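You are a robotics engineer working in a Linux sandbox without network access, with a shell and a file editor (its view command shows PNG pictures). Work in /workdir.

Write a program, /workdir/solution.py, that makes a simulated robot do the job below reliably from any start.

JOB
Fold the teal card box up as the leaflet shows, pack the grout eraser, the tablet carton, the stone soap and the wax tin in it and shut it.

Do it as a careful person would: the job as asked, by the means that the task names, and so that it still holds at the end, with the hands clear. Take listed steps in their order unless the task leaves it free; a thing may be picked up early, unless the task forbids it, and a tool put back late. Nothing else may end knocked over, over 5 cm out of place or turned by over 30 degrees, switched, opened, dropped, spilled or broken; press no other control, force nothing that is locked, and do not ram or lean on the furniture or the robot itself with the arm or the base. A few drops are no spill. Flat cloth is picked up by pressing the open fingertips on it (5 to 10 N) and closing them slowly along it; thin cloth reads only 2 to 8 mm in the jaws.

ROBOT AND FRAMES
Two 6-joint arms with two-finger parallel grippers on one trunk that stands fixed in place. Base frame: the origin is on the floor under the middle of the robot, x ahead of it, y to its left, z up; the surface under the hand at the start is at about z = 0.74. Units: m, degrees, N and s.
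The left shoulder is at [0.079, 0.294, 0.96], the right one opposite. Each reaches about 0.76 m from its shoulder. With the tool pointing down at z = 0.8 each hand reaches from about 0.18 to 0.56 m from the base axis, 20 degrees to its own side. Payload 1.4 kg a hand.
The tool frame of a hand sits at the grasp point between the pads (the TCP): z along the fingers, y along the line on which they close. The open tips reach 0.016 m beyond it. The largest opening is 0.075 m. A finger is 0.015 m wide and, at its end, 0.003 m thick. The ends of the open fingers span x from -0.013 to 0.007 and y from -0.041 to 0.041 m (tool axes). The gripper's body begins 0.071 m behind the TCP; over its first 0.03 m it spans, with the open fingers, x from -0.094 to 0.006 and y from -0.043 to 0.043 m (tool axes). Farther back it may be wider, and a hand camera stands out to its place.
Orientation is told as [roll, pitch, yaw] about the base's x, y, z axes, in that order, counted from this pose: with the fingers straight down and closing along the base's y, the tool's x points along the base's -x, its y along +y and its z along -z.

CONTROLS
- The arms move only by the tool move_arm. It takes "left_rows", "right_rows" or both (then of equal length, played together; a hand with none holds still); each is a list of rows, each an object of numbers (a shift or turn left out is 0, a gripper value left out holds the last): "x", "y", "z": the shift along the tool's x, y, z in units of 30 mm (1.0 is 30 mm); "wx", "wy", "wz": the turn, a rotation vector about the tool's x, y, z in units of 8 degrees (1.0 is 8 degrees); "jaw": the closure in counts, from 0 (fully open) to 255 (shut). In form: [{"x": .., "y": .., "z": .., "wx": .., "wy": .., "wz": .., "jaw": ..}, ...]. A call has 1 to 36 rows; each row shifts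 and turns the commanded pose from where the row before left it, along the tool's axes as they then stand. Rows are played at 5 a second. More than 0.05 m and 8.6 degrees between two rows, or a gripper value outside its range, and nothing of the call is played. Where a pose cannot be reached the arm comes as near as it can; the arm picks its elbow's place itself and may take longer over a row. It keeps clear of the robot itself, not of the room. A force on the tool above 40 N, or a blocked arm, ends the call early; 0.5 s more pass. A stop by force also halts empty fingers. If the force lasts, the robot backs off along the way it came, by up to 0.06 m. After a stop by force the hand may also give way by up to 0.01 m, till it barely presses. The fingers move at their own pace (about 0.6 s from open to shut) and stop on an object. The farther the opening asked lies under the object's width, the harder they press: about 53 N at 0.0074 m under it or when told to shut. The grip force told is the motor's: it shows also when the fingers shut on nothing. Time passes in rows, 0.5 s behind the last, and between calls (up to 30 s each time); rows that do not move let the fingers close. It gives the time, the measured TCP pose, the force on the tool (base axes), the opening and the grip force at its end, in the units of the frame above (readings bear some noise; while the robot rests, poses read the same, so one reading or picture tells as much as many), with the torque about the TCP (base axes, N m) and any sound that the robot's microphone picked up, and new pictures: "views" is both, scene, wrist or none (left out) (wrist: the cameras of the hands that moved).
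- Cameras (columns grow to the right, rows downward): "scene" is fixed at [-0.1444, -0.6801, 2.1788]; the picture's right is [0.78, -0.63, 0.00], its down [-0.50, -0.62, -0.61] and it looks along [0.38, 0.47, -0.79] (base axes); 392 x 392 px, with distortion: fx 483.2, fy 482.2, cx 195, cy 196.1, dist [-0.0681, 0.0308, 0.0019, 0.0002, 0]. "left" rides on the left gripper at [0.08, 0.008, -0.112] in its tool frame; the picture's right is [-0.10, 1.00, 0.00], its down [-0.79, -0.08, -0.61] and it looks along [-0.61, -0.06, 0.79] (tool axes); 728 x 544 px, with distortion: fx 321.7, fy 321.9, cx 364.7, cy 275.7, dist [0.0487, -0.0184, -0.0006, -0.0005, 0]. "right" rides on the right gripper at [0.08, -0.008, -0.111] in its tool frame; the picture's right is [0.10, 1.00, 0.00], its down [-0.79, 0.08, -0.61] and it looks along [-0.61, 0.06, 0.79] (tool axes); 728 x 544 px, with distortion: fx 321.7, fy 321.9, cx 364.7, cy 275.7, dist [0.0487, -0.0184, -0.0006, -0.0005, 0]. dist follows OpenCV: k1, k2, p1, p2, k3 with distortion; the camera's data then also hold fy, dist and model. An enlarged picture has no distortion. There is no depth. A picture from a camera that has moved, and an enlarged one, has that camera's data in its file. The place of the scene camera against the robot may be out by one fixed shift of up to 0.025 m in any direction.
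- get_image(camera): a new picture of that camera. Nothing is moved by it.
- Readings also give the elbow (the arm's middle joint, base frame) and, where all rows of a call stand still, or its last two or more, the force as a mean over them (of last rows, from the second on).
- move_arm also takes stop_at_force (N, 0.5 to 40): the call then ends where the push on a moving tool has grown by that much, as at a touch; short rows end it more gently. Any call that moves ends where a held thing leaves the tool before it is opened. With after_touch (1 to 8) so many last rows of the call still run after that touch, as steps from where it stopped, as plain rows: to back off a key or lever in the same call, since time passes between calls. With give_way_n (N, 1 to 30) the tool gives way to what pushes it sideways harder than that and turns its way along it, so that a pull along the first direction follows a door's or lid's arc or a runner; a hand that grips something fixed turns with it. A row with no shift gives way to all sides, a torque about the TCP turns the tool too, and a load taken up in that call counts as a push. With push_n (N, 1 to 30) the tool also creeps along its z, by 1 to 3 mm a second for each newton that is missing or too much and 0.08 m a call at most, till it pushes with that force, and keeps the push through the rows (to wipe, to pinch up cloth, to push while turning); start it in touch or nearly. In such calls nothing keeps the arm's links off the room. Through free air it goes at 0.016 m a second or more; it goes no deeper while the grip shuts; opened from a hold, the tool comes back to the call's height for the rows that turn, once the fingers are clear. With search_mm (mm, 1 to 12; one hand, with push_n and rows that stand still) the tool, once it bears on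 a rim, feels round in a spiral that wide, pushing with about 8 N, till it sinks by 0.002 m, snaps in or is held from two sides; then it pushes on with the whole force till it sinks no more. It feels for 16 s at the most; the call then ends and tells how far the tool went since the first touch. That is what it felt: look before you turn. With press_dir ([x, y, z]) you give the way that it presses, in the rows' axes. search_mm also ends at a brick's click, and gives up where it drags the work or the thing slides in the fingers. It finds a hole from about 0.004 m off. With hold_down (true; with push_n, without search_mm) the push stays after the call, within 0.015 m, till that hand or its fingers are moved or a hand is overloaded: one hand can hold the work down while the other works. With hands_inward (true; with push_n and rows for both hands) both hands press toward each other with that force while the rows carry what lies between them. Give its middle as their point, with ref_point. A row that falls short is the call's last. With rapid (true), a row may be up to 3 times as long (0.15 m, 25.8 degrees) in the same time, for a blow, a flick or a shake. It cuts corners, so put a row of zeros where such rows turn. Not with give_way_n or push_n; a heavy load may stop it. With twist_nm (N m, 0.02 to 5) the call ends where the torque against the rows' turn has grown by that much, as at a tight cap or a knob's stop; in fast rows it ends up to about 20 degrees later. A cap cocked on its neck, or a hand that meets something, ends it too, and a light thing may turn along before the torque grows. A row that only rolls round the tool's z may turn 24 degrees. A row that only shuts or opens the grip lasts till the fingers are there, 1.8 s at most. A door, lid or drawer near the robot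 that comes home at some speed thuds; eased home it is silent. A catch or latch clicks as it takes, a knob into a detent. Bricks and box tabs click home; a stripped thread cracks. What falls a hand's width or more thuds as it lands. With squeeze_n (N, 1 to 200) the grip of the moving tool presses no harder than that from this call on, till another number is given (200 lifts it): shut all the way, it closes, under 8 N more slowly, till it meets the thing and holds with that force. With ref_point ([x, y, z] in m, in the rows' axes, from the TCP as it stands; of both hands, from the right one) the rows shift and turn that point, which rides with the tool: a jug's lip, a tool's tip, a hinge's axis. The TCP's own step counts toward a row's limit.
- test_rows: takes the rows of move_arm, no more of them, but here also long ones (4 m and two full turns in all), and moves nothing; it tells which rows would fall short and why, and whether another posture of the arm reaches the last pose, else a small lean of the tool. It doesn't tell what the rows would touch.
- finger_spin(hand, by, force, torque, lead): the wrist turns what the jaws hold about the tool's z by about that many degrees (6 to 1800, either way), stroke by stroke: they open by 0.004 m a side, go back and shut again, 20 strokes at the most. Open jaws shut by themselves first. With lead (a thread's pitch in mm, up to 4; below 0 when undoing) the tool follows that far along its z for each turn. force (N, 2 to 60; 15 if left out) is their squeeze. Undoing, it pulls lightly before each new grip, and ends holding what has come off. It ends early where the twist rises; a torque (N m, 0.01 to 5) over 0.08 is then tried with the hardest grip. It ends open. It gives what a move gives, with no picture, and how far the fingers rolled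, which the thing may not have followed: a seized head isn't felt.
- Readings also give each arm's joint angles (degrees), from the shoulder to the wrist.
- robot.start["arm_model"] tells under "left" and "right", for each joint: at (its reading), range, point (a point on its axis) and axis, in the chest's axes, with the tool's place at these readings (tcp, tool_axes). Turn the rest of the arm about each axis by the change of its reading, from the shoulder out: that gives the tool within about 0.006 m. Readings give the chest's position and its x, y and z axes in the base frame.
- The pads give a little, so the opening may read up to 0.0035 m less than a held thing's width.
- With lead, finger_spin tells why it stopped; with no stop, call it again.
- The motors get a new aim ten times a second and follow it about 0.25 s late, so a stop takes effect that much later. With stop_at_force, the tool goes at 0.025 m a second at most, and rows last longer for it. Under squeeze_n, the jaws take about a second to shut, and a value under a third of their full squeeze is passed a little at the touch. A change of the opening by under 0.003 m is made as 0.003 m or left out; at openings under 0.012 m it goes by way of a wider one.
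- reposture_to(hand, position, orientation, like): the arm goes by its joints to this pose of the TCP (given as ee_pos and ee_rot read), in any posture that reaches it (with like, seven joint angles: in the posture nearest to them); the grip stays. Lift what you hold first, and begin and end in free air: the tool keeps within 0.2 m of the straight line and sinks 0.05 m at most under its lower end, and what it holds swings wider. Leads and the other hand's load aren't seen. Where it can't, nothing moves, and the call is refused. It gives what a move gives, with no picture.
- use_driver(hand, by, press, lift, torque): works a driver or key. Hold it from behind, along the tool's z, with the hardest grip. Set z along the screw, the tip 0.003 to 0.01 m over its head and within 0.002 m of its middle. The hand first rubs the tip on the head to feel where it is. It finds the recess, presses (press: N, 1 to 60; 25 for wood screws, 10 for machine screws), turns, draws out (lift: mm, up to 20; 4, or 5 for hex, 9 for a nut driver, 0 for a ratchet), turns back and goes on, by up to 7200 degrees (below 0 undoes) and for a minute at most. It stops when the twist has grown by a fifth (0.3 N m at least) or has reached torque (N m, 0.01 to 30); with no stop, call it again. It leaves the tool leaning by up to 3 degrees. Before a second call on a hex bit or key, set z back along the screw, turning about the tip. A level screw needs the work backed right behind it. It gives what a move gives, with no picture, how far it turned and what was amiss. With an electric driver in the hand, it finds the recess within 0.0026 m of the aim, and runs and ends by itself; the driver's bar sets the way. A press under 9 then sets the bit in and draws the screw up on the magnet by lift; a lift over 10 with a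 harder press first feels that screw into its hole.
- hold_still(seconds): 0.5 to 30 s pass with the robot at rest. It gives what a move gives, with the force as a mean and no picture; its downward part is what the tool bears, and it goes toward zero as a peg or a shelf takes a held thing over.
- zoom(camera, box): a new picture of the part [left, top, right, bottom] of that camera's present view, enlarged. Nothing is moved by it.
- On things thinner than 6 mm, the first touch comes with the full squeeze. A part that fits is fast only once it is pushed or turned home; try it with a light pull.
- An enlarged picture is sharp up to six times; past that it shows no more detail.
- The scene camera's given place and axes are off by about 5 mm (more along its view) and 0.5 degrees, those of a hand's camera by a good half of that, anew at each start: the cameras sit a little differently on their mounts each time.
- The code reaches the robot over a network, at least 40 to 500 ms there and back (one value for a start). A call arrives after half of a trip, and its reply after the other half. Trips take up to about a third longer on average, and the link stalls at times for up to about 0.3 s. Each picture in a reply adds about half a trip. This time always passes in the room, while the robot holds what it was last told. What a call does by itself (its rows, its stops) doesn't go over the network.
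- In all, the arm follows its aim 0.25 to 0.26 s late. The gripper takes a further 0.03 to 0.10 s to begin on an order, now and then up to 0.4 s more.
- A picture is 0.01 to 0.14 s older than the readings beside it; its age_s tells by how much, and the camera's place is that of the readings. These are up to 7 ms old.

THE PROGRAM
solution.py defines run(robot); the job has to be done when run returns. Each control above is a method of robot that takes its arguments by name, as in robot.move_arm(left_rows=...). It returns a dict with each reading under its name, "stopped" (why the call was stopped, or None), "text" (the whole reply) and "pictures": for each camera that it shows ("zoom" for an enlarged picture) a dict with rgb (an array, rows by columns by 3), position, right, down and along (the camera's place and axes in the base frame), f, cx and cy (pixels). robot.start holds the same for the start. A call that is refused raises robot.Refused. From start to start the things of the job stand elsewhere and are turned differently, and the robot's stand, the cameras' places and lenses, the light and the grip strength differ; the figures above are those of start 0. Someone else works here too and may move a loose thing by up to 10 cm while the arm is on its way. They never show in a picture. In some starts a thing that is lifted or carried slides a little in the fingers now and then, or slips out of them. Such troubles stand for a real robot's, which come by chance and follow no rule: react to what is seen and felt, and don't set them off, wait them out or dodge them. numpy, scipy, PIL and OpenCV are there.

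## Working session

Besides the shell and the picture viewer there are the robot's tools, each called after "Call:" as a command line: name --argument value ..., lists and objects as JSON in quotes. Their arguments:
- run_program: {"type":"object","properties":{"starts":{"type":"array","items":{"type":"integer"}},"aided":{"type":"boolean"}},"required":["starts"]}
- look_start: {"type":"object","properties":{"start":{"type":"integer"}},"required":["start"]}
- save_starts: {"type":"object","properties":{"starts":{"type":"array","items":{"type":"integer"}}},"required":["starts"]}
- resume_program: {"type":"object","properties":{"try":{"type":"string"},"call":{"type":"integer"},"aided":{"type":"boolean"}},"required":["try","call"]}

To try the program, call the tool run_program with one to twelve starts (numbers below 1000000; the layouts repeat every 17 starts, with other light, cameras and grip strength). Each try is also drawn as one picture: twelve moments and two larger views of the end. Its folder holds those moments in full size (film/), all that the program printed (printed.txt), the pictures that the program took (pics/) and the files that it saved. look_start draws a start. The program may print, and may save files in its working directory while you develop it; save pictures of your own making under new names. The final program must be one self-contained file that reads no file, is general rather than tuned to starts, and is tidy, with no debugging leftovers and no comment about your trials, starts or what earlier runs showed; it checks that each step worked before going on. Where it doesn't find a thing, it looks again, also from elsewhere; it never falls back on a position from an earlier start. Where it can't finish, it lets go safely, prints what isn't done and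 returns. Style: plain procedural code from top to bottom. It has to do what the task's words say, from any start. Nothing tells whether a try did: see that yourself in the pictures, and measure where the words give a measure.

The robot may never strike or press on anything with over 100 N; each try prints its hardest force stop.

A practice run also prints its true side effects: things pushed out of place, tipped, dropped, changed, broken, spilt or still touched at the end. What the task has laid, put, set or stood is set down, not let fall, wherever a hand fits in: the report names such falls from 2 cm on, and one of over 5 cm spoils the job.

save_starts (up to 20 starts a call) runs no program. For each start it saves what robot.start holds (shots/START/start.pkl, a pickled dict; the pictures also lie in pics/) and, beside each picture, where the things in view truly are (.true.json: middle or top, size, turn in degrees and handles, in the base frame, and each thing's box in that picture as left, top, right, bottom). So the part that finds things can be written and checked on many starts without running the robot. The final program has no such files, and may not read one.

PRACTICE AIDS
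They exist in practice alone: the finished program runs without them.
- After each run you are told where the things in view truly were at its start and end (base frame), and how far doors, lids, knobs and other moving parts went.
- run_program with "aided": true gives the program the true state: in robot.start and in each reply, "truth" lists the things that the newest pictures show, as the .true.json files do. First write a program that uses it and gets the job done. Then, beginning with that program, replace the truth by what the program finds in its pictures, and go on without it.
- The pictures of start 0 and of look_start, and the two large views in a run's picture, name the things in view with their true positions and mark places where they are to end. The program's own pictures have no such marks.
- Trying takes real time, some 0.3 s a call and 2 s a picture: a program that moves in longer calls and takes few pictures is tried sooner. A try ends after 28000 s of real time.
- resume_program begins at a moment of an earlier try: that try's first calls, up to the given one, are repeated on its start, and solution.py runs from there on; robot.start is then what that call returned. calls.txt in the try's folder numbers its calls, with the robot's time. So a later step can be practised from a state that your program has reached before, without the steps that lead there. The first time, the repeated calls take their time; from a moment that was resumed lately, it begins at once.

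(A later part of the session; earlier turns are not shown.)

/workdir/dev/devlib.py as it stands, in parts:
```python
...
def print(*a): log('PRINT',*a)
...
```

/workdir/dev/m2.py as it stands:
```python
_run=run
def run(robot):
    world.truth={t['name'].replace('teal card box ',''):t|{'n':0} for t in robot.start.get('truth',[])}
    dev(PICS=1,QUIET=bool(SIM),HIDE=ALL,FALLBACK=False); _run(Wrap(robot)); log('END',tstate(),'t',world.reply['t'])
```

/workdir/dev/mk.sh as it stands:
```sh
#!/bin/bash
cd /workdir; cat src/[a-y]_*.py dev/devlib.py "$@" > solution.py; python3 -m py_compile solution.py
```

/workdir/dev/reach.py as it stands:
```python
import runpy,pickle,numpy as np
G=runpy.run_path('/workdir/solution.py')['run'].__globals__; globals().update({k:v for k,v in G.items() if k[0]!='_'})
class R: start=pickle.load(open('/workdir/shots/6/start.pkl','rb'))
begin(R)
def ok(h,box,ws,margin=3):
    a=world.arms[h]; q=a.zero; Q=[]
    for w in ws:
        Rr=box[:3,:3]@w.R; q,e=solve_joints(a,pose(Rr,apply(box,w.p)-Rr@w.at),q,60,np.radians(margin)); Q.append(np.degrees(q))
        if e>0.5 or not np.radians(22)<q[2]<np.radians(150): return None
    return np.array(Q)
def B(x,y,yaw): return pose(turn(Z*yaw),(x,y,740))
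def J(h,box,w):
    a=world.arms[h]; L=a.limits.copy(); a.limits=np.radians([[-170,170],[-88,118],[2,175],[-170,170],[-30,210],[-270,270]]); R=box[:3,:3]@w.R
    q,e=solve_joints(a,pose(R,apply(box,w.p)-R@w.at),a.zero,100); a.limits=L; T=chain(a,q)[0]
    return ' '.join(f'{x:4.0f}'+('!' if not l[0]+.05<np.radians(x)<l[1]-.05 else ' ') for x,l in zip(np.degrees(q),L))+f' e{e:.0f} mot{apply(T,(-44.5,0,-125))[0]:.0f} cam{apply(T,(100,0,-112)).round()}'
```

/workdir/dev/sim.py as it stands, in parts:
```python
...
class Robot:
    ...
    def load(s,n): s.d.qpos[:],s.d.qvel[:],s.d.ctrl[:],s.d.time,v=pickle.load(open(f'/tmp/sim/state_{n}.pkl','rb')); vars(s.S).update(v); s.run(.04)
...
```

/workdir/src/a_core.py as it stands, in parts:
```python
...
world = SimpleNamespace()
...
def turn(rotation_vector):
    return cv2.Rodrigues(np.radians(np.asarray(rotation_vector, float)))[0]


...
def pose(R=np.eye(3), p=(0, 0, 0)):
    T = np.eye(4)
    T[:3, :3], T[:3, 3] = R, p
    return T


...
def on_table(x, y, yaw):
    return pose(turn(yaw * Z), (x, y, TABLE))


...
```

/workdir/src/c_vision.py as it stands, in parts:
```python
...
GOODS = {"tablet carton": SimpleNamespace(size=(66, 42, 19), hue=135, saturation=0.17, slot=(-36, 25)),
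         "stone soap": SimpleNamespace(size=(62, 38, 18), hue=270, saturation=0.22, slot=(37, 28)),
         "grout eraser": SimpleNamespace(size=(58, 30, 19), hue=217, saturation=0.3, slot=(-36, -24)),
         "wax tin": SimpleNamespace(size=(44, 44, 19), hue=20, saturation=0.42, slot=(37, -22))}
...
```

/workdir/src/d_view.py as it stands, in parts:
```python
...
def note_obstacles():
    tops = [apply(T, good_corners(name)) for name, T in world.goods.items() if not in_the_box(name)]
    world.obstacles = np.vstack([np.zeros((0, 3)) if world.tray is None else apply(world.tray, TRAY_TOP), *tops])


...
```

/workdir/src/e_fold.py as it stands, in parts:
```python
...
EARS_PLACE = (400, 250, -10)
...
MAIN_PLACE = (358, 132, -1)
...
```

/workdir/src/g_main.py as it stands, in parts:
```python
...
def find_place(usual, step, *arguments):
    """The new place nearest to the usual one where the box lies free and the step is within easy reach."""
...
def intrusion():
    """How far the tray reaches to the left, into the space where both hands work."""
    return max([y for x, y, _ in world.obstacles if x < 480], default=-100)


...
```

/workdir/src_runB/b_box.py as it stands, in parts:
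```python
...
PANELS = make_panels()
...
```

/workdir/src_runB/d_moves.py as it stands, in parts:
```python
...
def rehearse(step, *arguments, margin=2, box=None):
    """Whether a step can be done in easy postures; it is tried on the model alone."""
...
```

```bash
cd /workdir; cat dev/devlib.py; cat dev/room2.py; cat dev/rep.sh; cat dev/n7.py
```

```text
# ---- dev helpers
import pickle, time, builtins
np.set_printoptions(precision=1,suppress=True,linewidth=220)
SIM=None
import faulthandler
def watchdog(s): faulthandler.dump_traceback_later(s,exit=True,file=open('watchdog.txt','w'))
def snap(tag='',**k):
    if SIM: SIM.snap(tag,**k)
def print(*a): log('PRINT',*a)
def log(*a,**k):
    with open('log.txt','a') as f: builtins.print(*a,file=f)
LIMIT=4000
class Wrap:
    def __init__(s,robot,n=0): s._r=robot; s.n=n; s.start=robot.start; s.Refused=robot.Refused; s.t0=time.time(); watchdog(200)
    def __getattr__(s,name):
        f=getattr(s._r,name)
        def g(**kw):
            watchdog(420); r=f(**kw); s.n+=1; watchdog(200)
            if time.time()-s.t0>LIMIT: raise SystemExit('real time limit')
            x=[l for l in r.get('text','').split('\n') if l and not l.startswith(('t:','left_','right_','chest','left joints allow','right joints allow','truth','stops so far'))]
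            if x and name!='get_image': log('   TEXT',' / '.join(x)[:420])
            for t in r.get('truth',[]): world.truth[t['name'].replace('teal card box ','')]=t|{'n':s.n}
            return r
        return g
SHORT={'left side':'side-','right side':'side+','left front ear':'front ear-','right front ear':'front ear+','left back ear':'back ear-','right back ear':'back ear+','front wall':'front','wall top':'top','inner wall':'inner','back wall':'back','lid':'lid'}
def tname(n):
    if n in SHORT: return SHORT[n]
    if 'wing' in n: return 'wing-' if 'left' in n else 'wing+'
    return 'flap' if 'flap' in n else n
def tfolds(): return {tname(n):t['now'] for n,t in world.truth.items() if 'now' in t}
def tbox():
    b=world.truth['teal card box']; return pose(turn([0,0,b['yaw']]),[b['centre'][0]*1000,b['centre'][1]*1000,740])
def tstate():
    b=world.truth['teal card box']; d=inverse(world.box)@world.gauge@tbox() if hasattr(world,'gauge') else np.eye(4)
    return f"box {d[0,3]:.0f},{d[1,3]:.0f},{turn_of(d[:3,:3])[2]:.0f} z{b['centre'][2]*1000-741:.0f} t{b['tilt']} "+' '.join(f"{tname(n).replace('front ear','fe').replace('back ear','be')}:{t['now']:.0f}{'' if t['n']==world.robot.n else '?'}" for n,t in sorted(world.truth.items()) if 'now' in t and abs(t['now'])>1.5 and not(tname(n) in HIDE and abs(t['now']-91)<6))
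def dev_obstacles():
    t=world.truth.get('grey goods tray')
    if t: world.tray=world.gauge@on_table(t['centre'][0]*1000,t['centre'][1]*1000,t['yaw'])
    world.goods=tgoods(); note_obstacles()
def sync(): world.box=world.gauge@tbox(); world.folds=dict.fromkeys(PANELS,0.)|tfolds()
def sh(n): return n.replace('front ear','fe').replace('back ear','be')
_survey=survey; FALLBACK=True
def survey(*a):
    was=tstate(); world.worked=a; world.tag='survey'; world.shares=[]
    if SIM:
        world.live=sorted({*world.live,*a}); park('right'); sync()
        for q in nearest_first('left',islice(viewpoints('left',apply(world.box,box_points(world.folds))),2*PICS)): travel({'left':q},0)
        sync(); err=''
    else:
        try: _survey(*a)
        except Trouble as t: log('VISIONFAIL',t); raise
        d=inverse(world.box)@world.gauge@tbox(); T=tfolds(); e={n:world.folds[n]-T.get(n,0) for n in PANELS}; e['top']+=e.pop('inner')
        err=f"err {d[0,3]:.1f},{d[1,3]:.1f},{yaw_of(d):.1f} "+' '.join(f'{sh(n)}{v:+.0f}' for n,v in e.items() if abs(v)>4.5)+' sh '+','.join(f'{s:.2f}' for s in world.shares)
        if FALLBACK and (np.linalg.norm(d[:2,3])>9 or any(abs(e.get(n,0))>20 for n in a if n!='top')): log('VISIONFAIL'); sync()
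    log('  SURVEY',tbox()[:2,3].round(),round(yaw_of(tbox())),was,'|',err,'t',world.reply['t'],'n',world.robot.n)
    if not SIM: dump(f'n{world.robot.n}')
_fit_box=fit_box
def fit_box(*a):
    r=_fit_box(*a); vars(world).setdefault('shares',[]).append(r[1]); return r
_look=look
def look(camera,q=None,jaw=None):
    if SIM:
        if q is not None: travel({camera:q},jaw)
        return None
    s=_look(camera,q,jaw)
    if camera in HANDS:
        d=dict(n=world.robot.n,tag=getattr(world,'tag',''),worked=getattr(world,'worked',()),live=world.live,hand=camera,q=true_joints(camera),camera=inverse(s.view),tool=tool_pose(camera),position=s.picture['position'],picture={k:v for k,v in s.picture.items() if k!='rgb'},
          was=(world.box,dict(world.folds)),truth=dict(world.truth),gauge=getattr(world,'gauge',np.eye(4)),opening=world.reply[camera+'_opening'])
        with open('shots.pkl','ab') as f: pickle.dump(d,f)
    return s
_find_blank=find_blank; _find_goods=find_goods; _find_tray=find_tray; _offset_seen=offset_seen
def find_blank():
    world.tag='cal'; which()
    if SIM: world.box=tbox(); world.gauge=np.eye(4); park('left','right'); sync(); return
    _find_blank(); world.gauge=world.box@inverse(tbox()); log('gauge',turn_of(world.gauge[:3,:3]),world.box[:3,3]-tbox()[:3,3],'t',world.reply['t'])
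def gerr(names):
    T=tgoods(); return ' '.join(f"{n.split()[1]}{(world.goods[n]-T[n])[:2,3].round()}{0 if 'tin' in n else (yaw_of(world.goods[n])-yaw_of(T[n])+90)%180-90:.0f}" for n in names if n in T and n in world.goods)
def find_goods(*names):
    world.tag='tray'
    if SIM: world.goods.update({n:tgoods()[n] for n in names}); note_obstacles()
    else: _find_goods(*names)
    log('  GOODS',gerr(names),'|',gstate(names),'t',world.reply['t'],'n',world.robot.n)
def find_tray():
    if SIM: dev_obstacles(); return log('  TRAY',world.tray[:2,3].round(),round(yaw_of(world.tray)))
    _find_tray(); t=world.truth.get('grey goods tray')
    if t: log('  TRAY',(world.tray[:3,3]-apply(world.gauge,np.array(t['centre'])*1000))[:2].round(),round((yaw_of(world.tray)-t['yaw']+90)%180-90),'true',np.round(t['centre'][:2],3)*1000,t['yaw'])
def offset_seen(hand,name,frame):
    if world.rehearsal: return _offset_seen(hand,name,frame)
    world.tag='hover'; r=None if SIM else _offset_seen(hand,name,frame); o=inverse(world.box@frame)@tgoods()[name]; true=vec(*o[:2,3],0),0 if 'tin' in name else (yaw_of(o)+90)%180-90
    log('  OFFSET',name,r and (r[0][:2].round(1),round(r[1])),'true',o[:3,3].round(1),round(true[1]),'tilt',world.truth[name].get('tilt')); return true if SIM else r
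def dump(name): pickle.dump({k:v for k,v in vars(world).items() if k!='robot'}|{'n':world.robot.n,'reply':world.reply|{'pictures':{}}},open(('/tmp/sim/' if SIM else '')+f'ck_{name}.pkl','wb'))
PICS=0; HIDE=()
def dev_begin(robot):
    world.truth={t['name'].replace('teal card box ',''):t|{'n':0} for t in robot.start.get('truth',[])}; begin(Wrap(robot))
def ckpt(name):
    if SIM: SIM.save(name)
    log('CKPT',name,world.robot.n,'t',world.reply['t'],'real',round(time.time()-world.robot.t0))
    dump(name)
def restore(robot,f=None,local=None):
    """f: remote checkpoint(s) 'NNN/name' (the start is found from the arm model); local: replica checkpoint"""
    if SIM and not local or not SIM and not f:
        dev_begin(robot); find_blank(); return
    if SIM: SIM.load(local); d=pickle.load(open(f'/tmp/sim/ck_{local}.pkl','rb'))
    else:
        import glob
        C=[pickle.load(open(p,'rb')) for g in f.split() for p in glob.glob('/workdir/runs/%s*/ck_%s.pkl'%tuple(g.split('/')))]
        d=min(C,key=lambda d:sum(np.abs(np.array(d['reply'][h+'_ee_pos'])-robot.start[h+'_ee_pos']).sum() for h in HANDS)+abs(d['reply']['t']-robot.start['t'])/100)
    world.robot=Wrap(robot,d.pop('n')); vars(world).update(dict(live=[n for n,a in d['folds'].items() if abs(a)>3],clicks=0,goods={},tray=None,tray_home=None)|d); world.rehearsal=0
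_move=move; SPLIT=False; VIEW=None; QUIET=False
def move(h,ways,**kw):
    import sys
    if world.rehearsal: return _move(h,ways,**kw)
    fr=sys._getframe(1); tag=fr.f_code.co_name
    k=SPLIT if SPLIT and len(ways)>1 else len(ways)
    for i in range(0,len(ways),k):
        part=ways[i:i+k]; w=part[-1]
        try: _move(h,part,**kw)
        finally:
            p,R=in_box(h,w.at); s=f"{h[0]} {w.p.round()} e{(p-w.p).round()} r{turn_of(R@w.R.T).round()} F{(world.box[:3,:3].T@world.reply[h+'_force']).round()} w{world.reply[h+'_opening']*1000:.0f} g{world.reply[h+'_gripper_force']:.0f}".replace('. ',' ').replace('.]',']').replace('-0','0')
            if QUIET and SIM: SIM.quiet()
            if not QUIET: log(world.robot.n,tag,' '.join(s.split()).replace('[ ','['),'|',tstate(),'|',SIM.touch(True) if SIM else '')
            if VIEW is not None: snap(f'{world.robot.n} {tag}',**VIEW)
_together=together
def together(l,r):
    try: _together(l,r)
    finally:
        if not world.rehearsal and not QUIET:
            log(world.robot.n,'both',*[f"{w.p.round()} e{(in_box(h,w.at)[0]-w.p).round()}" for h,w in (('left',l[-1]),('right',r[-1]))],'|',tstate(),'|',SIM.touch(True) if SIM else '')
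            if VIEW is not None: snap(f'{world.robot.n} both',**VIEW)
def dev(**k): globals().update(k)
def pic(*cams):
    for c in cams: world.reply=world.reply|world.robot.get_image(camera=c)
def gf(h): return f"g{world.reply[h+'_gripper_force']:.0f} o{world.reply[h+'_opening']*1000:.1f}"
LAY=[(411,209),(420,203),(368,155),(356,309),(412,160),(415,184),(367,-4),(403,191),(413,131),(437,148),(511,164),(435,204),(414,162),(477,55),(358,127),(504,168),(440,210)]
def which():
    if not hasattr(world,'layout'): world.layout=int(np.linalg.norm(np.array(LAY)-tbox()[:2,3],axis=1).argmin())
    return world.layout
def safe(f,*a,**k):
    try: f(*a,**k); return True
    except Trouble as e: log('TROUBLE',f.__name__,a,e); back_off()
def tgoods(): return {n:world.gauge@pose(turn(t['yaw']*Z),(t['centre'][0]*1000,t['centre'][1]*1000,t['centre'][2]*1000-GOODS[n].size[2]/2)) for n,t in world.truth.items() if n in GOODS}
def gstate(names=GOODS):
    B=inverse(world.gauge@tbox()); return ' '.join(f"{n.split()[1]}{(B@T)[:3,3].round()}{yaw_of(B@T):.0f}t{world.truth[n].get('tilt')}" for n,T in tgoods().items() if n in names)
ALL=('front','top','inner','front ear+','front ear-','back ear+','back ear-','side+','side-')
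def steps(*fs):
    for f in fs:
        try: f()
        except Trouble as t: log('FAILED',f.__name__,t); back_off(); return
        ckpt(f.__name__)
    park(*HANDS); wait(3); log('END',tstate())
exec(open('/workdir/dev/reach.py').read())
import builtins,sys,time,os,glob,json; print=builtins.print
S={'side+':88,'side-':88}; FE=S|{'front ear+':88,'front ear-':88}; LK={k:90 for k in FE}|{'front':90,'top':90,'inner':90}; BE=LK|{'back ear+':86,'back ear-':86}; BK=BE|{'back':35,'lid':3,'wing+':92,'wing-':92}
world.reply=world.reply|{'left_opening':0.04}
for n in sys.argv[1:]:
    T={}
    for f in glob.glob(f'shots/{n}/pics/*.true.json')+glob.glob(f'shots/{n}/*.true.json'):
        d=json.load(open(f)); d=d if isinstance(d,list) else d.get('things',d)
        for t in d: T[t['name']]=t
    t=T['grey goods tray']; out=[]
    for dy in (-6,6):
        world.tray=on_table(t['centre'][0]*1000,t['centre'][1]*1000+dy,t['yaw']); world.box=on_table(400,400,0)
        world.goods={g:pose(turn(T[g]['yaw']*Z),np.array(T[g]['centre'])*1000+(0,dy,-9.5)) for g in GOODS if g in T}; note_obstacles(); r=f'{n} in{intrusion():.0f}'
        if intrusion()<-45 or intrusion()>70: out.append(r); continue
        for F,u,step,args in ((S,EARS_PLACE,fold_ears,('front',)),(FE,EARS_PLACE,start_front,()),(FE|{'front':39,'top':12},MAIN_PLACE,lock_front,()),(LK,MAIN_PLACE,fold_ears,('back',)),(BE,MAIN_PLACE,raise_back,()),(BK|{'flap':60},MAIN_PLACE,pack_and_shut,())):
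            world.folds=dict.fromkeys(PANELS,0.)|F; p=find_place(u,step,*args); r+=f' {step.__name__[:6]}{p if p is None else p-u}'
        goal=pose(p=-45*Y)@world.tray
        r+=f" slide{int(rehearse(choose,slide_tray,list(product([goal], ((83, 0), (-83, 0), (0, 108), (0, -108)), (1, -1), (0, 15)))))}"
        out.append(r)
    print(*out,sep='\n',flush=True)
#!/bin/bash
# rep.sh experiment [sim args]
cd /workdir; dev/mk.sh $1; shift; timeout 550 python3 dev/sim.py ${@:-1 335 340 -82} 2>&1 | sed -E 's/ (stone soap|wax tin|grout eraser|tablet carton)\/floor:[0-9]+//g; s/ w-[23] g[23][0-9]//; s/ front\/fe.:[0-9]+//g; s/ z-?0 t0//' | cut -c1-${W:-220}
def run(robot):
    restore(robot); dev(PICS=1,QUIET=1,HIDE=ALL); dev_obstacles()
    steps(pack_goods,tidy_goods,close_lid)
```

```bash
cd /workdir; for d in runs/051_*; do echo $d $(stat -c %y $d/log.txt | cut -c12-19) $(ls -tr $d/pics | head -1 | xargs -I{} stat -c %y $d/pics/{} | cut -c12-19) $(wc -l < $d/calls.txt) $(ls $d/pics/*.png | wc -l); done; grep -h TRAY runs/05[01]_*/log.txt | head -40; cat dev/reach.py; df -h /workdir | tail -1; nproc
```

```text
runs/051_start101 13:20:41 00:00:00 175 53
runs/051_start54 13:45:21 00:00:00 514 117
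runs/051_start56 13:40:51 00:00:00 450 100
runs/051_start59 13:39:54 00:00:00 433 97
runs/051_start61 13:33:06 00:00:00 367 126
runs/051_start87 13:39:40 00:00:00 391 86
runs/051_start89 13:38:26 00:00:00 388 88
runs/051_start91 13:40:47 00:00:00 470 142
runs/051_start92 13:45:18 00:00:00 451 97
runs/051_start95 13:39:57 00:00:00 500 144
runs/051_start96 13:36:47 00:00:00 377 85
runs/051_start99 13:41:23 00:00:00 413 90
  TRAY [-4. -1.] 1 true [346. -94.] -175.0
  TRAY [-3. -3.] 1 true [389.  12.] -59.0
  TRAY [-2. -5.] 0 true [ 392. -116.] -58.0
  TRAY [ 0. -5.] 0 true [394.   8.] -58.0
  TRAY [ 2. -0.] 0 true [ 448. -173.] -22.0
  TRAY [ 2. -0.] 0 true [ 481. -266.] -130.0
  TRAY [-6. -1.] 0 true [ 530. -154.] 46.0
  TRAY [ 0. -3.] 0 true [ 483. -176.] 46.0
  TRAY [-5.  1.] 0 true [ 374. -142.] 23.0
  TRAY [3. 3.] 1 true [ 510. -297.] -99.0
  TRAY [-2. -3.] 0 true [466. -84.] -54.0
  TRAY [-3. -0.] 0 true [ 530. -154.] 46.0
  TRAY [-4. -3.] 0 true [ 433. -123.] -41.0
  TRAY [ 0. -1.] 0 true [ 417. -181.] 107.0
import runpy,pickle,numpy as np
G=runpy.run_path('/workdir/solution.py')['run'].__globals__; globals().update({k:v for k,v in G.items() if k[0]!='_'})
class R: start=pickle.load(open('/workdir/shots/6/start.pkl','rb'))
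begin(R)
def ok(h,box,ws,margin=3):
    a=world.arms[h]; q=a.zero; Q=[]
    for w in ws:
        Rr=box[:3,:3]@w.R; q,e=solve_joints(a,pose(Rr,apply(box,w.p)-Rr@w.at),q,60,np.radians(margin)); Q.append(np.degrees(q))
        if e>0.5 or not np.radians(22)<q[2]<np.radians(150): return None
    return np.array(Q)
def B(x,y,yaw): return pose(turn(Z*yaw),(x,y,740))
def J(h,box,w):
    a=world.arms[h]; L=a.limits.copy(); a.limits=np.radians([[-170,170],[-88,118],[2,175],[-170,170],[-30,210],[-270,270]]); R=box[:3,:3]@w.R
    q,e=solve_joints(a,pose(R,apply(box,w.p)-R@w.at),a.zero,100); a.limits=L; T=chain(a,q)[0]
    return ' '.join(f'{x:4.0f}'+('!' if not l[0]+.05<np.radians(x)<l[1]-.05 else ' ') for x,l in zip(np.degrees(q),L))+f' e{e:.0f} mot{apply(T,(-44.5,0,-125))[0]:.0f} cam{apply(T,(100,0,-112)).round()}'
/dev/vda        252G  4.3G   77G   6% /
2
```

```bash
cd /workdir; grep -h "grey goods tray" runs/05[01]_*/printed.txt 2>/dev/null | head; for d in runs/05[01]_*; do s=${d##*start}; echo "$d L$((s%17)) $(grep -h TRAY $d/log.txt 2>/dev/null| head -1)"; done; ls shots; sed -n 1,60p dev/sim.py
```

```text
runs/051_start101 L16   TRAY [-4. -1.] 1 true [346. -94.] -175.0
runs/051_start54 L3   TRAY [-3. -3.] 1 true [389.  12.] -59.0
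runs/051_start56 L5   TRAY [ 2. -0.] 0 true [ 448. -173.] -22.0
runs/051_start59 L8   TRAY [ 2. -0.] 0 true [ 481. -266.] -130.0
runs/051_start61 L10   TRAY [-6. -1.] 0 true [ 530. -154.] 46.0
runs/051_start87 L2   TRAY [ 0. -3.] 0 true [ 483. -176.] 46.0
runs/051_start89 L4   TRAY [-5.  1.] 0 true [ 374. -142.] 23.0
runs/051_start91 L6   TRAY [3. 3.] 1 true [ 510. -297.] -99.0
runs/051_start92 L7   TRAY [-2. -3.] 0 true [466. -84.] -54.0
runs/051_start95 L10   TRAY [-3. -0.] 0 true [ 530. -154.] 46.0
runs/051_start96 L11   TRAY [-4. -3.] 0 true [ 433. -123.] -41.0
runs/051_start99 L14   TRAY [ 0. -1.] 0 true [ 417. -181.] 107.0
0
1
10
11
12
13
14
15
16
2
3
4
5
54
6
61
7
8
9
"""My own rough model of the robot and the box, for designing moves: python3 dev/sim.py START [x y yaw] [hinge=angle ...]"""
import sys,os,pickle,runpy,json,glob,time,numpy as np,mujoco,cv2
from scipy.spatial.transform import Rotation as Rot
OUT=os.environ.get('OUT','/tmp/sim'); os.makedirs(OUT,exist_ok=True); os.chdir(OUT); open('log.txt','w')
G=runpy.run_path(os.environ.get('SOL','/workdir/solution.py'))['run'].__globals__; g=type('g',(),G); W=G['world']
P=G['PANELS']; HANDS=G['HANDS']; chain=G['chain']; sag=G['sag']; pose=G['pose']; turn=G['turn']
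LONG={'side-':'left side','side+':'right side','front ear-':'left front ear','front ear+':'right front ear','back ear-':'left back ear','back ear+':'right back ear','front':'front wall','top':'wall top','inner':'inner wall','back':'back wall','lid':'lid','flap':'lid flap','wing-':'left lid wing','wing+':'right lid wing'}
E_=float(os.environ.get('EAR',127)); LEN={'side':127,'front ear':E_,'back ear':E_,'front':float(os.environ.get('FRONT',100)),'top':float(os.environ.get("TOP",200)),'inner':float(os.environ.get("TOP",200)),'back':float(os.environ.get('BACK',120)),'lid':float(os.environ.get('LID',90)),'flap':65,'wing':127}
f=lambda v,s=1e-3:' '.join(f'{x*s:.6g}' for x in np.ravel(v))
quat=lambda R:f(Rot.from_matrix(R).as_quat()[[3,0,1,2]],1)
def build(st,things,box,err):
    assets=[]; act=[]; eq=[]
    def mesh(n,V,rgba,extra=''):
        assets.append(f'<mesh name="{n}" vertex="{f(V)}"/>'); return f'<geom name="{n}" type="mesh" mesh="{n}" rgba="{rgba}" {extra}/>'
    def bx(n,lo,hi,rgba,extra=''): lo,hi=np.array(lo,float),np.array(hi,float); return f'<geom name="{n}" type="box" pos="{f((lo+hi)/2)}" size="{f((hi-lo)/2)}" rgba="{rgba}" {extra}/>'
    arms={}; s=''
    for k,h in enumerate(HANDS):
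        a=arms[h]=G['make_arm'](st,h); a.seat=np.eye(4); G['set_errors'](a,G['USUAL_ERRORS']+err[k]); prev=np.zeros(3); c=f'contype="{2<<k}" conaffinity="{1|(4>>k)}"'; dark='.25 .25 .28 1' if k==0 else '.35 .25 .25 1'
        for i in range(6):
            kp=G['STIFFNESS'][i]/1000
            s+=f'<body pos="{f(a.points[i]-prev)}" gravcomp="1"><inertial pos="0 0 0" mass="{[.2,.3,1.2,.8,.3,.3][i]}" diaginertia="1e-3 1e-3 1e-3"/><joint name="{h}{i}" axis="{f(a.axes[i],1)}" damping="{[5,5,5,1.2,1.2,1][i]}" armature="{[.03,.03,.03,.005,.005,.005][i]}" frictionloss="{kp*G["FRICTION_LAG"][i]*1.1}" solreffriction="0.004 1" solimpfriction=".99 .99 .001"/>'
            if 0<i<5: s+=f'<geom name="{h[0]}.link{i}" type="capsule" fromto="0 0 0 {f(a.points[i+1]-a.points[i])}" size=".03" rgba=".8 .8 .8 1" {c}/>'
            act.append(f'<position joint="{h}{i}" kp="{kp}"/>'); prev=a.points[i]
        s+=f'<body name="{h}" pos="{f(a.home[:3,3]-prev)}" quat="{quat(a.home[:3,:3])}" gravcomp="1"><inertial pos="-.04 0 -.1" mass=".5" diaginertia="1e-3 1e-3 1e-3"/>'
        s+=bx(h[0]+'.body',(-96,-43,-100),(6,43,-68),dark,c+f' friction="{os.environ.get("BODY",.6)}" priority="1"')+bx(h[0]+'.cam',(62,-24,-135),(105,24,-98),dark,c)+bx(h[0]+'.arm',(0,-15,-125),(70,15,-108),dark,c)+f'<geom name="{h[0]}.motor" type="cylinder" fromto="-.0445 0 -.1 -.0445 0 -.15" size=".03" rgba="{dark}" {c}/>'
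        for sg in (1,-1):
            n=h[0]+'.f'+'+-'[sg<0]; sec=lambda z,x0,x1,t:[(x,sg*y,z) for x in (x0,x1) for y in (0,t)]
            s+=f'<body gravcomp="1"><inertial pos="0 0 0" mass=".08" diaginertia="1e-4 1e-4 1e-4"/><joint name="{n}" type="slide" axis="0 {sg} 0" damping="30" armature=".5" frictionloss="1" range="0 .0375"/>'
            s+=mesh(n,sec(16,-7,4,2.2)+sec(-9,-29.5,4,7),dark,c+f' friction="{os.environ.get("PAD",.9)}" priority="1" solref="{os.environ.get("SR",.004)} 1" solimp="{os.environ.get("SI",".98 .998 .0005")}"')+mesh(n+'2',sec(-9,-29.5,4,7)+sec(-54,-70,6,26)+sec(-68,-80,6,26),dark,c+f' friction="{os.environ.get("BODY",.6)}" priority="1"')+'</body>'
        act.append(f'<position joint="{h[0]}.f+" kp="28800" forcerange="-106 106"/>'); eq.append(f'<joint joint1="{h[0]}.f+" joint2="{h[0]}.f-" solref=".004 1" solimp=".999 .999 .001"/>')
        s+='</body>'*7
    def panel(n,org):
        p=P[n]; o=np.zeros(3) if p.point is None else p.point; V=p.outline.copy(); col='.1 .6 .6 1' if n.rstrip('+-') in('floor','front','side','back','lid') else '.15 .75 .55 1'
        if n=='inner': V=V[[4,5,6,7]]
        if n=='floor': V=V*(0.985,0.98)
        area=cv2.contourArea(V.astype('float32')); m=area*0.55e-6*5
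        t=f'<body name="{n}" pos="{f(o-org)}" gravcomp="0.8">' if p.parent else f'<body name="floor" pos="{f(box[:3,3])}" quat="{quat(box[:3,:3])}" gravcomp="0.8"><freejoint name="floor"/>'
        if p.parent: t+=f'<joint name="{n}" axis="{f(p.axis,1)}" stiffness="{LEN[n.rstrip("+-")]*0.047*57.3e-3*float(os.environ.get('K',1))}" damping=".004" armature="5e-5" range="-30 175"/>'
        t+=mesh(n,[np.r_[v,z]-o for v in V for z in (0,2.8)],col,f'mass="{m}"')
        return t+''.join(panel(c,o) for c in P if P[c].parent==n)+'</body>'
    s+=panel('floor',np.zeros(3))
    for t in things:
        if 'yaw' not in t or 'centre' not in t: continue
        n=t['name']; R=turn([0,0,t['yaw']]); z=np.array(t['size'])*1000; c=np.array(t['centre'])*1000
        if 'tray' in n:
            s+=f'<body name="{n}" pos="{f((c[0],c[1],740))}" quat="{quat(R)}"><freejoint/>'+bx('tray',(-85,-110,0),(85,110,4),'.5 .5 .5 1')+''.join(bx(f'tray{i}',lo+(0,),hi+(12,),'.5 .5 .5 1') for i,(lo,hi) in enumerate([((-85,-110),(-82,110)),((82,-110),(85,110)),((-85,-110),(85,-107)),((-85,107),(85,110))]))+'</body>'
        elif 'teal' not in n:
            s+=f'<body name="{n}" pos="{f((c[0],c[1],744.05+z[2]/2))}" quat="{quat(R)}"><freejoint/><geom name="{n}" mass=".04" rgba=".7 .4 .2 1" '+(f'type="cylinder" size="{f(z[1:]/2)}"' if 'tin' in n else f'type="box" size="{f(z/2)}"')+'/></body>'
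    x=f'''<mujoco><option timestep=".002" integrator="implicitfast" cone="elliptic" impratio="10" iterations="30" tolerance="1e-6"><flag sleep="disable"/></option><default><geom friction="{os.environ.get('MU',.5)}" solref=".004 1" solimp=".98 .998 .0005"/></default><asset>{''.join(assets)}</asset><worldbody>
    <geom name="table" type="plane" pos="0 0 .74" size="2 2 .1" rgba=".8 .75 .65 1"/>{s}</worldbody><equality>{''.join(eq)}</equality><actuator>{''.join(act)}</actuator></mujoco>'''
    return mujoco.MjModel.from_xml_string(x),arms
class Robot:
    class Refused(Exception): pass
    def __init__(s,n,box=None,folds={},seed=None):
        st=s.st=pickle.load(open(f'/workdir/shots/{n}/start.pkl','rb')); s.things={t['name']:t for p in glob.glob(f'/workdir/shots/{n}/pics/*.true.json') for t in json.load(open(p))['things']}
        b=s.things['teal card box']; box=box or (b['centre'][0]*1000,b['centre'][1]*1000,b['yaw'])
        err=np.zeros((2,17)) if seed is None else np.random.default_rng(seed).normal(size=(2,17))*np.r_[.1,.06,.08,.3,.3,.5,np.zeros(11)]
        s.m,s.arms=build(st,s.things.values(),pose(turn([0,0,box[2]]),(*box[:2],740)),err); m=s.m; d=s.d=mujoco.MjData(m); s.S=S=type(W)()
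        s.hq=np.array([m.joint(n).qposadr[0] for n in LONG]); s.k0=m.jnt_stiffness.copy(); S.rest=np.array([folds.get(n,0.) for n in LONG],float); d.qpos[s.hq]=np.radians(S.rest); S.latched=False
        s.jq={h:m.joint(h+'0').qposadr[0]+np.arange(6) for h in HANDS}; s.ja={h:7*k+np.arange(6) for k,h in enumerate(HANDS)}; S.cmd={}; S.q={}; S.jaw={h:75. for h in HANDS}; S.sq={h:53 for h in HANDS}
```

```bash
cd /workdir; cat > dev/room3.py <<'EOF'
exec(open('/workdir/dev/reach.py').read())
import builtins,sys,time,os,glob,json; print=builtins.print
S={'side+':88,'side-':88}; FE=S|{'front ear+':88,'front ear-':88}; LK={k:90 for k in FE}|{'front':90,'top':90,'inner':90}; BE=LK|{'back ear+':86,'back ear-':86}; BK=BE|{'back':35,'lid':3,'wing+':92,'wing-':92}
world.reply=world.reply|{'left_opening':0.04}
TR={7:(466,-84,-54),16:(346,-94,-175),11:(433,-123,-41),14:(417,-181,107),10:(530,-154,46)}
for a in sys.argv[1:]:
    n,dy=a.split(':'); dy=float(dy); T={}
    for f in glob.glob(f'shots/{n}/pics/*.true.json'):
        for t in json.load(open(f))['things']: T[t['name']]=t
    t=T.get('grey goods tray'); tr=TR.get(int(n)) or t and (t['centre'][0]*1000,t['centre'][1]*1000,t['yaw'])
    if not tr:
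        g=[T[g] for g in GOODS if g in T]; print(n,'no tray',[(x['name'],np.round(x['centre'][:2],3),x['yaw']) for x in g]); continue
    t0=time.time()
    world.tray=on_table(tr[0],tr[1]+dy,tr[2]); world.box=on_table(400,400,0)
    world.goods={g:pose(turn(T[g]['yaw']*Z),np.array(T[g]['centre'])*1000+(0,dy,-9.5)) for g in GOODS if g in T}; note_obstacles(); r=f'{a} {np.round(tr)} in{intrusion():.0f} goods{len(world.goods)}'
    if intrusion()>-45:
      for F,u,step,args in ((S,EARS_PLACE,fold_ears,('front',)),(FE,EARS_PLACE,start_front,()),(FE|{'front':39,'top':12},MAIN_PLACE,lock_front,()),(LK,MAIN_PLACE,fold_ears,('back',)),(BE,MAIN_PLACE,raise_back,()),(BK|{'flap':60},MAIN_PLACE,pack_and_shut,())):
        world.folds=dict.fromkeys(PANELS,0.)|F; p=find_place(u,step,*args); r+=f' {step.__name__[:6]}{p if p is None else p-u}'
      goal=pose(p=(-45 if dy>-20 else 45)*Y)@world.tray; world.box=on_table(400,400,0)
      r+=f" slide{int(rehearse(choose,slide_tray,list(product([goal], ((83, 0), (-83, 0), (0, 108), (0, -108)), (1, -1), (0, 15)))))}"
    print(r,round(time.time()-t0),'s',flush=True)
EOF
dev/mk.sh dev/m2.py; (timeout 250 python3 dev/room3.py 16:0 16:-45 12:0 13:0 > /tmp/r1.txt 2>&1 &) ; timeout 250 python3 dev/room3.py 7:6 11:6 8:0 15:0 14:0 10:0 2>&1; sleep 1; cat /tmp/r1.txt
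```

```text
7:6 [466 -84 -54] in30 goods4 fold_e[  0  30 -10] start_[  0   0 -10] lock_f[0 0 0] fold_e[0 0 0] raise_[0 0 0] pack_a[0 0 0] slide1 2 s
11:6 [ 433 -123  -41] in22 goods4 fold_e[-20  30  20] start_[ 0  0 10] lock_f[0 0 0] fold_e[0 0 0] raise_[0 0 0] pack_a[0 0 0] slide1 3 s
8:0 [ 481. -266. -130.] in-130 goods4 0 s
15:0 [ 459. -104.   93.] in-18 goods4 fold_e[ 0 30  0] start_[0 0 0] lock_f[  0   0 -10] fold_e[0 0 0] raise_[0 0 0] pack_a[0 0 0] slide1 2 s
14:0 [ 417 -181  107] in-74 goods4 0 s
10:0 [ 530 -154   46] in-62 goods4 0 s
16:0 [ 346  -94 -175] in23 goods4 fold_e[20 30 20] start_[20  0 10] lock_f[-20  60 -10] fold_e[0 0 0] raise_[0 0 0] pack_a[0 0 0] slide1 3 s
16:-45 [ 346  -94 -175] in-22 goods4 fold_e[ 0  0 10] start_[0 0 0] lock_f[  0  30 -10] fold_e[0 0 0] raise_[0 0 0] pack_a[0 0 0] slide1 2 s
12:0 [ 319. -133.  -36.] in6 goods4 fold_e[ 0  0 10] start_[0 0 0] lock_f[ 0  0 10] fold_e[0 0 0] raise_[0 0 0] pack_a[0 0 0] slide1 2 s
13:0 [ 516. -278.   52.] in-160 goods4 0 s
```

```bash
cd /workdir; awk 'length>120{print FILENAME":"FNR": "length}' src/*.py | tr '\n' ' '; echo; cat > /tmp/unused.py <<'EOF'
import ast,sys,collections,builtins
src=open(sys.argv[1]).read(); t=ast.parse(src)
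loads=collections.Counter(n.id for n in ast.walk(t) if isinstance(n,ast.Name) and isinstance(n.ctx,ast.Load))
top=set()
for n in t.body:
    if isinstance(n,(ast.FunctionDef,ast.ClassDef)): names=[n.name]
    elif isinstance(n,ast.Assign): names=[x.id for tg in n.targets for x in ast.walk(tg) if isinstance(x,ast.Name)]
    elif isinstance(n,(ast.Import,ast.ImportFrom)): names=[(a.asname or a.name) for a in n.names]
    else: names=[]
    for x in names:
        if x in top: print('dup',x)
        top.add(x)
        if not loads[x]: print('unused',x)
for f in t.body:
    if isinstance(f,ast.FunctionDef):
        st={n.id for n in ast.walk(f) if isinstance(n,ast.Name) and isinstance(n.ctx,ast.Store)}|{a.arg for a in ast.walk(f) if isinstance(a,ast.arg)}|{n.name for n in ast.walk(f) if isinstance(n,(ast.FunctionDef,ast.ExceptHandler)) and n is not f}
        ld={n.id for n in ast.walk(f) if isinstance(n,ast.Name) and isinstance(n.ctx,ast.Load)}
        if st-ld-{'_',None}: print(f.name,'unused locals',st-ld-{'_',None})
        if ld-st-top-set(dir(builtins)): print(f.name,'UNDEFINED',ld-st-top-set(dir(builtins)))
attrs=collections.Counter((n.attr,type(n.ctx).__name__) for n in ast.walk(t) if isinstance(n,ast.Attribute) and isinstance(n.value,ast.Name) and n.value.id=='world')
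print({a for a,c in attrs if (a,'Load') not in attrs or (a,'Store') not in attrs})
EOF
cat src/[a-y]_*.py > /tmp/final.py; python3 /tmp/unused.py /tmp/final.py; head -c 1500 runs/051_start89/calls.txt
```

```text
src/a_core.py:233: 123 src/b_box.py:29: 122 src/b_box.py:34: 150 src/b_box.py:108: 136 src/c_vision.py:36: 121 src/c_vision.py:87: 129 src/c_vision.py:136: 126 src/c_vision.py:185: 126 src/c_vision.py:192: 130 src/c_vision.py:196: 132 src/c_vision.py:197: 121 src/c_vision.py:199: 127 src/c_vision.py:299: 125 src/c_vision.py:313: 133 src/c_vision.py:328: 124 src/c_vision.py:335: 121 src/d_moves.py:13: 122 src/d_moves.py:19: 125 src/d_moves.py:92: 127 src/d_moves.py:165: 124 src/d_view.py:31: 128 src/d_view.py:138: 124 src/d_view.py:167: 121 src/e_fold.py:74: 139 src/e_fold.py:110: 121 src/e_fold.py:227: 126 src/e_fold.py:234: 124 src/e_fold.py:242: 121 src/e_fold.py:243: 127 src/e_fold.py:245: 121 src/e_fold.py:302: 123 src/e_fold.py:305: 130 src/f_pack.py:36: 129 src/f_pack.py:65: 129 src/f_pack.py:129: 129 src/g_main.py:17: 121 src/g_main.py:191: 121 
set()
1 5.0 s move_arm
2 7.4 s move_arm
3 7.5 s get_image
4 9.9 s move_arm
5 10.0 s get_image
6 12.1 s move_arm
7 12.2 s get_image
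8 15.0 s move_arm
9 15.2 s get_image
10 17.6 s move_arm
11 17.7 s get_image
12 19.8 s move_arm
13 20.0 s get_image
14 21.9 s move_arm
15 22.1 s get_image
16 25.4 s move_arm
17 27.6 s move_arm
18 27.8 s get_image
19 30.1 s move_arm
20 30.2 s get_image
21 32.4 s move_arm
22 32.6 s get_image
23 35.3 s move_arm
24 35.4 s get_image
25 38.4 s move_arm
26 38.6 s get_image
27 40.8 s move_arm
28 41.0 s get_image
29 43.4 s move_arm
30 43.6 s get_image
31 49.2 s move_arm
32 51.5 s move_arm
33 51.6 s get_image
34 53.5 s move_arm
35 53.7 s get_image
36 55.5 s move_arm
37 55.7 s get_image
38 57.5 s move_arm
39 57.7 s get_image
40 60.5 s move_arm
41 61.5 s move_arm
42 62.8 s move_arm
43 63.9 s move_arm
44 70.8 s move_arm
45 73.2 s move_arm
46 75.5 s move_arm
47 78.0 s move_arm
48 80.0 s move_arm
49 80.2 s get_image
50 83.2 s move_arm
51 83.4 s get_image
52 86.8 s move_arm
53 93.5 s move_arm
54 111.2 s hold_still
55 116.5 s move_arm
56 118.3 s move_arm
57 118.4 s get_image
58 121.3 s move_arm
59 121.5 s get_image
60 124.2 s move_arm
61 125.2 s move_arm
62 126.3 s move_arm
63 127.4 s move_arm
64 128.4 s move_arm
65 129.6 s move_arm
66 136.5 s move_arm
67 139.2 s move_arm
68 141.3 s move_arm
69 143.3 s move_arm
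70 143.5 s get_image
71 146.3 s move_arm
72 146.4 s get_image
73 149.4 s move_arm
74 155.9 s move_arm
75 173.6 s hold_still
76 178.9 s move_arm
77 180.9 s move_ar
```

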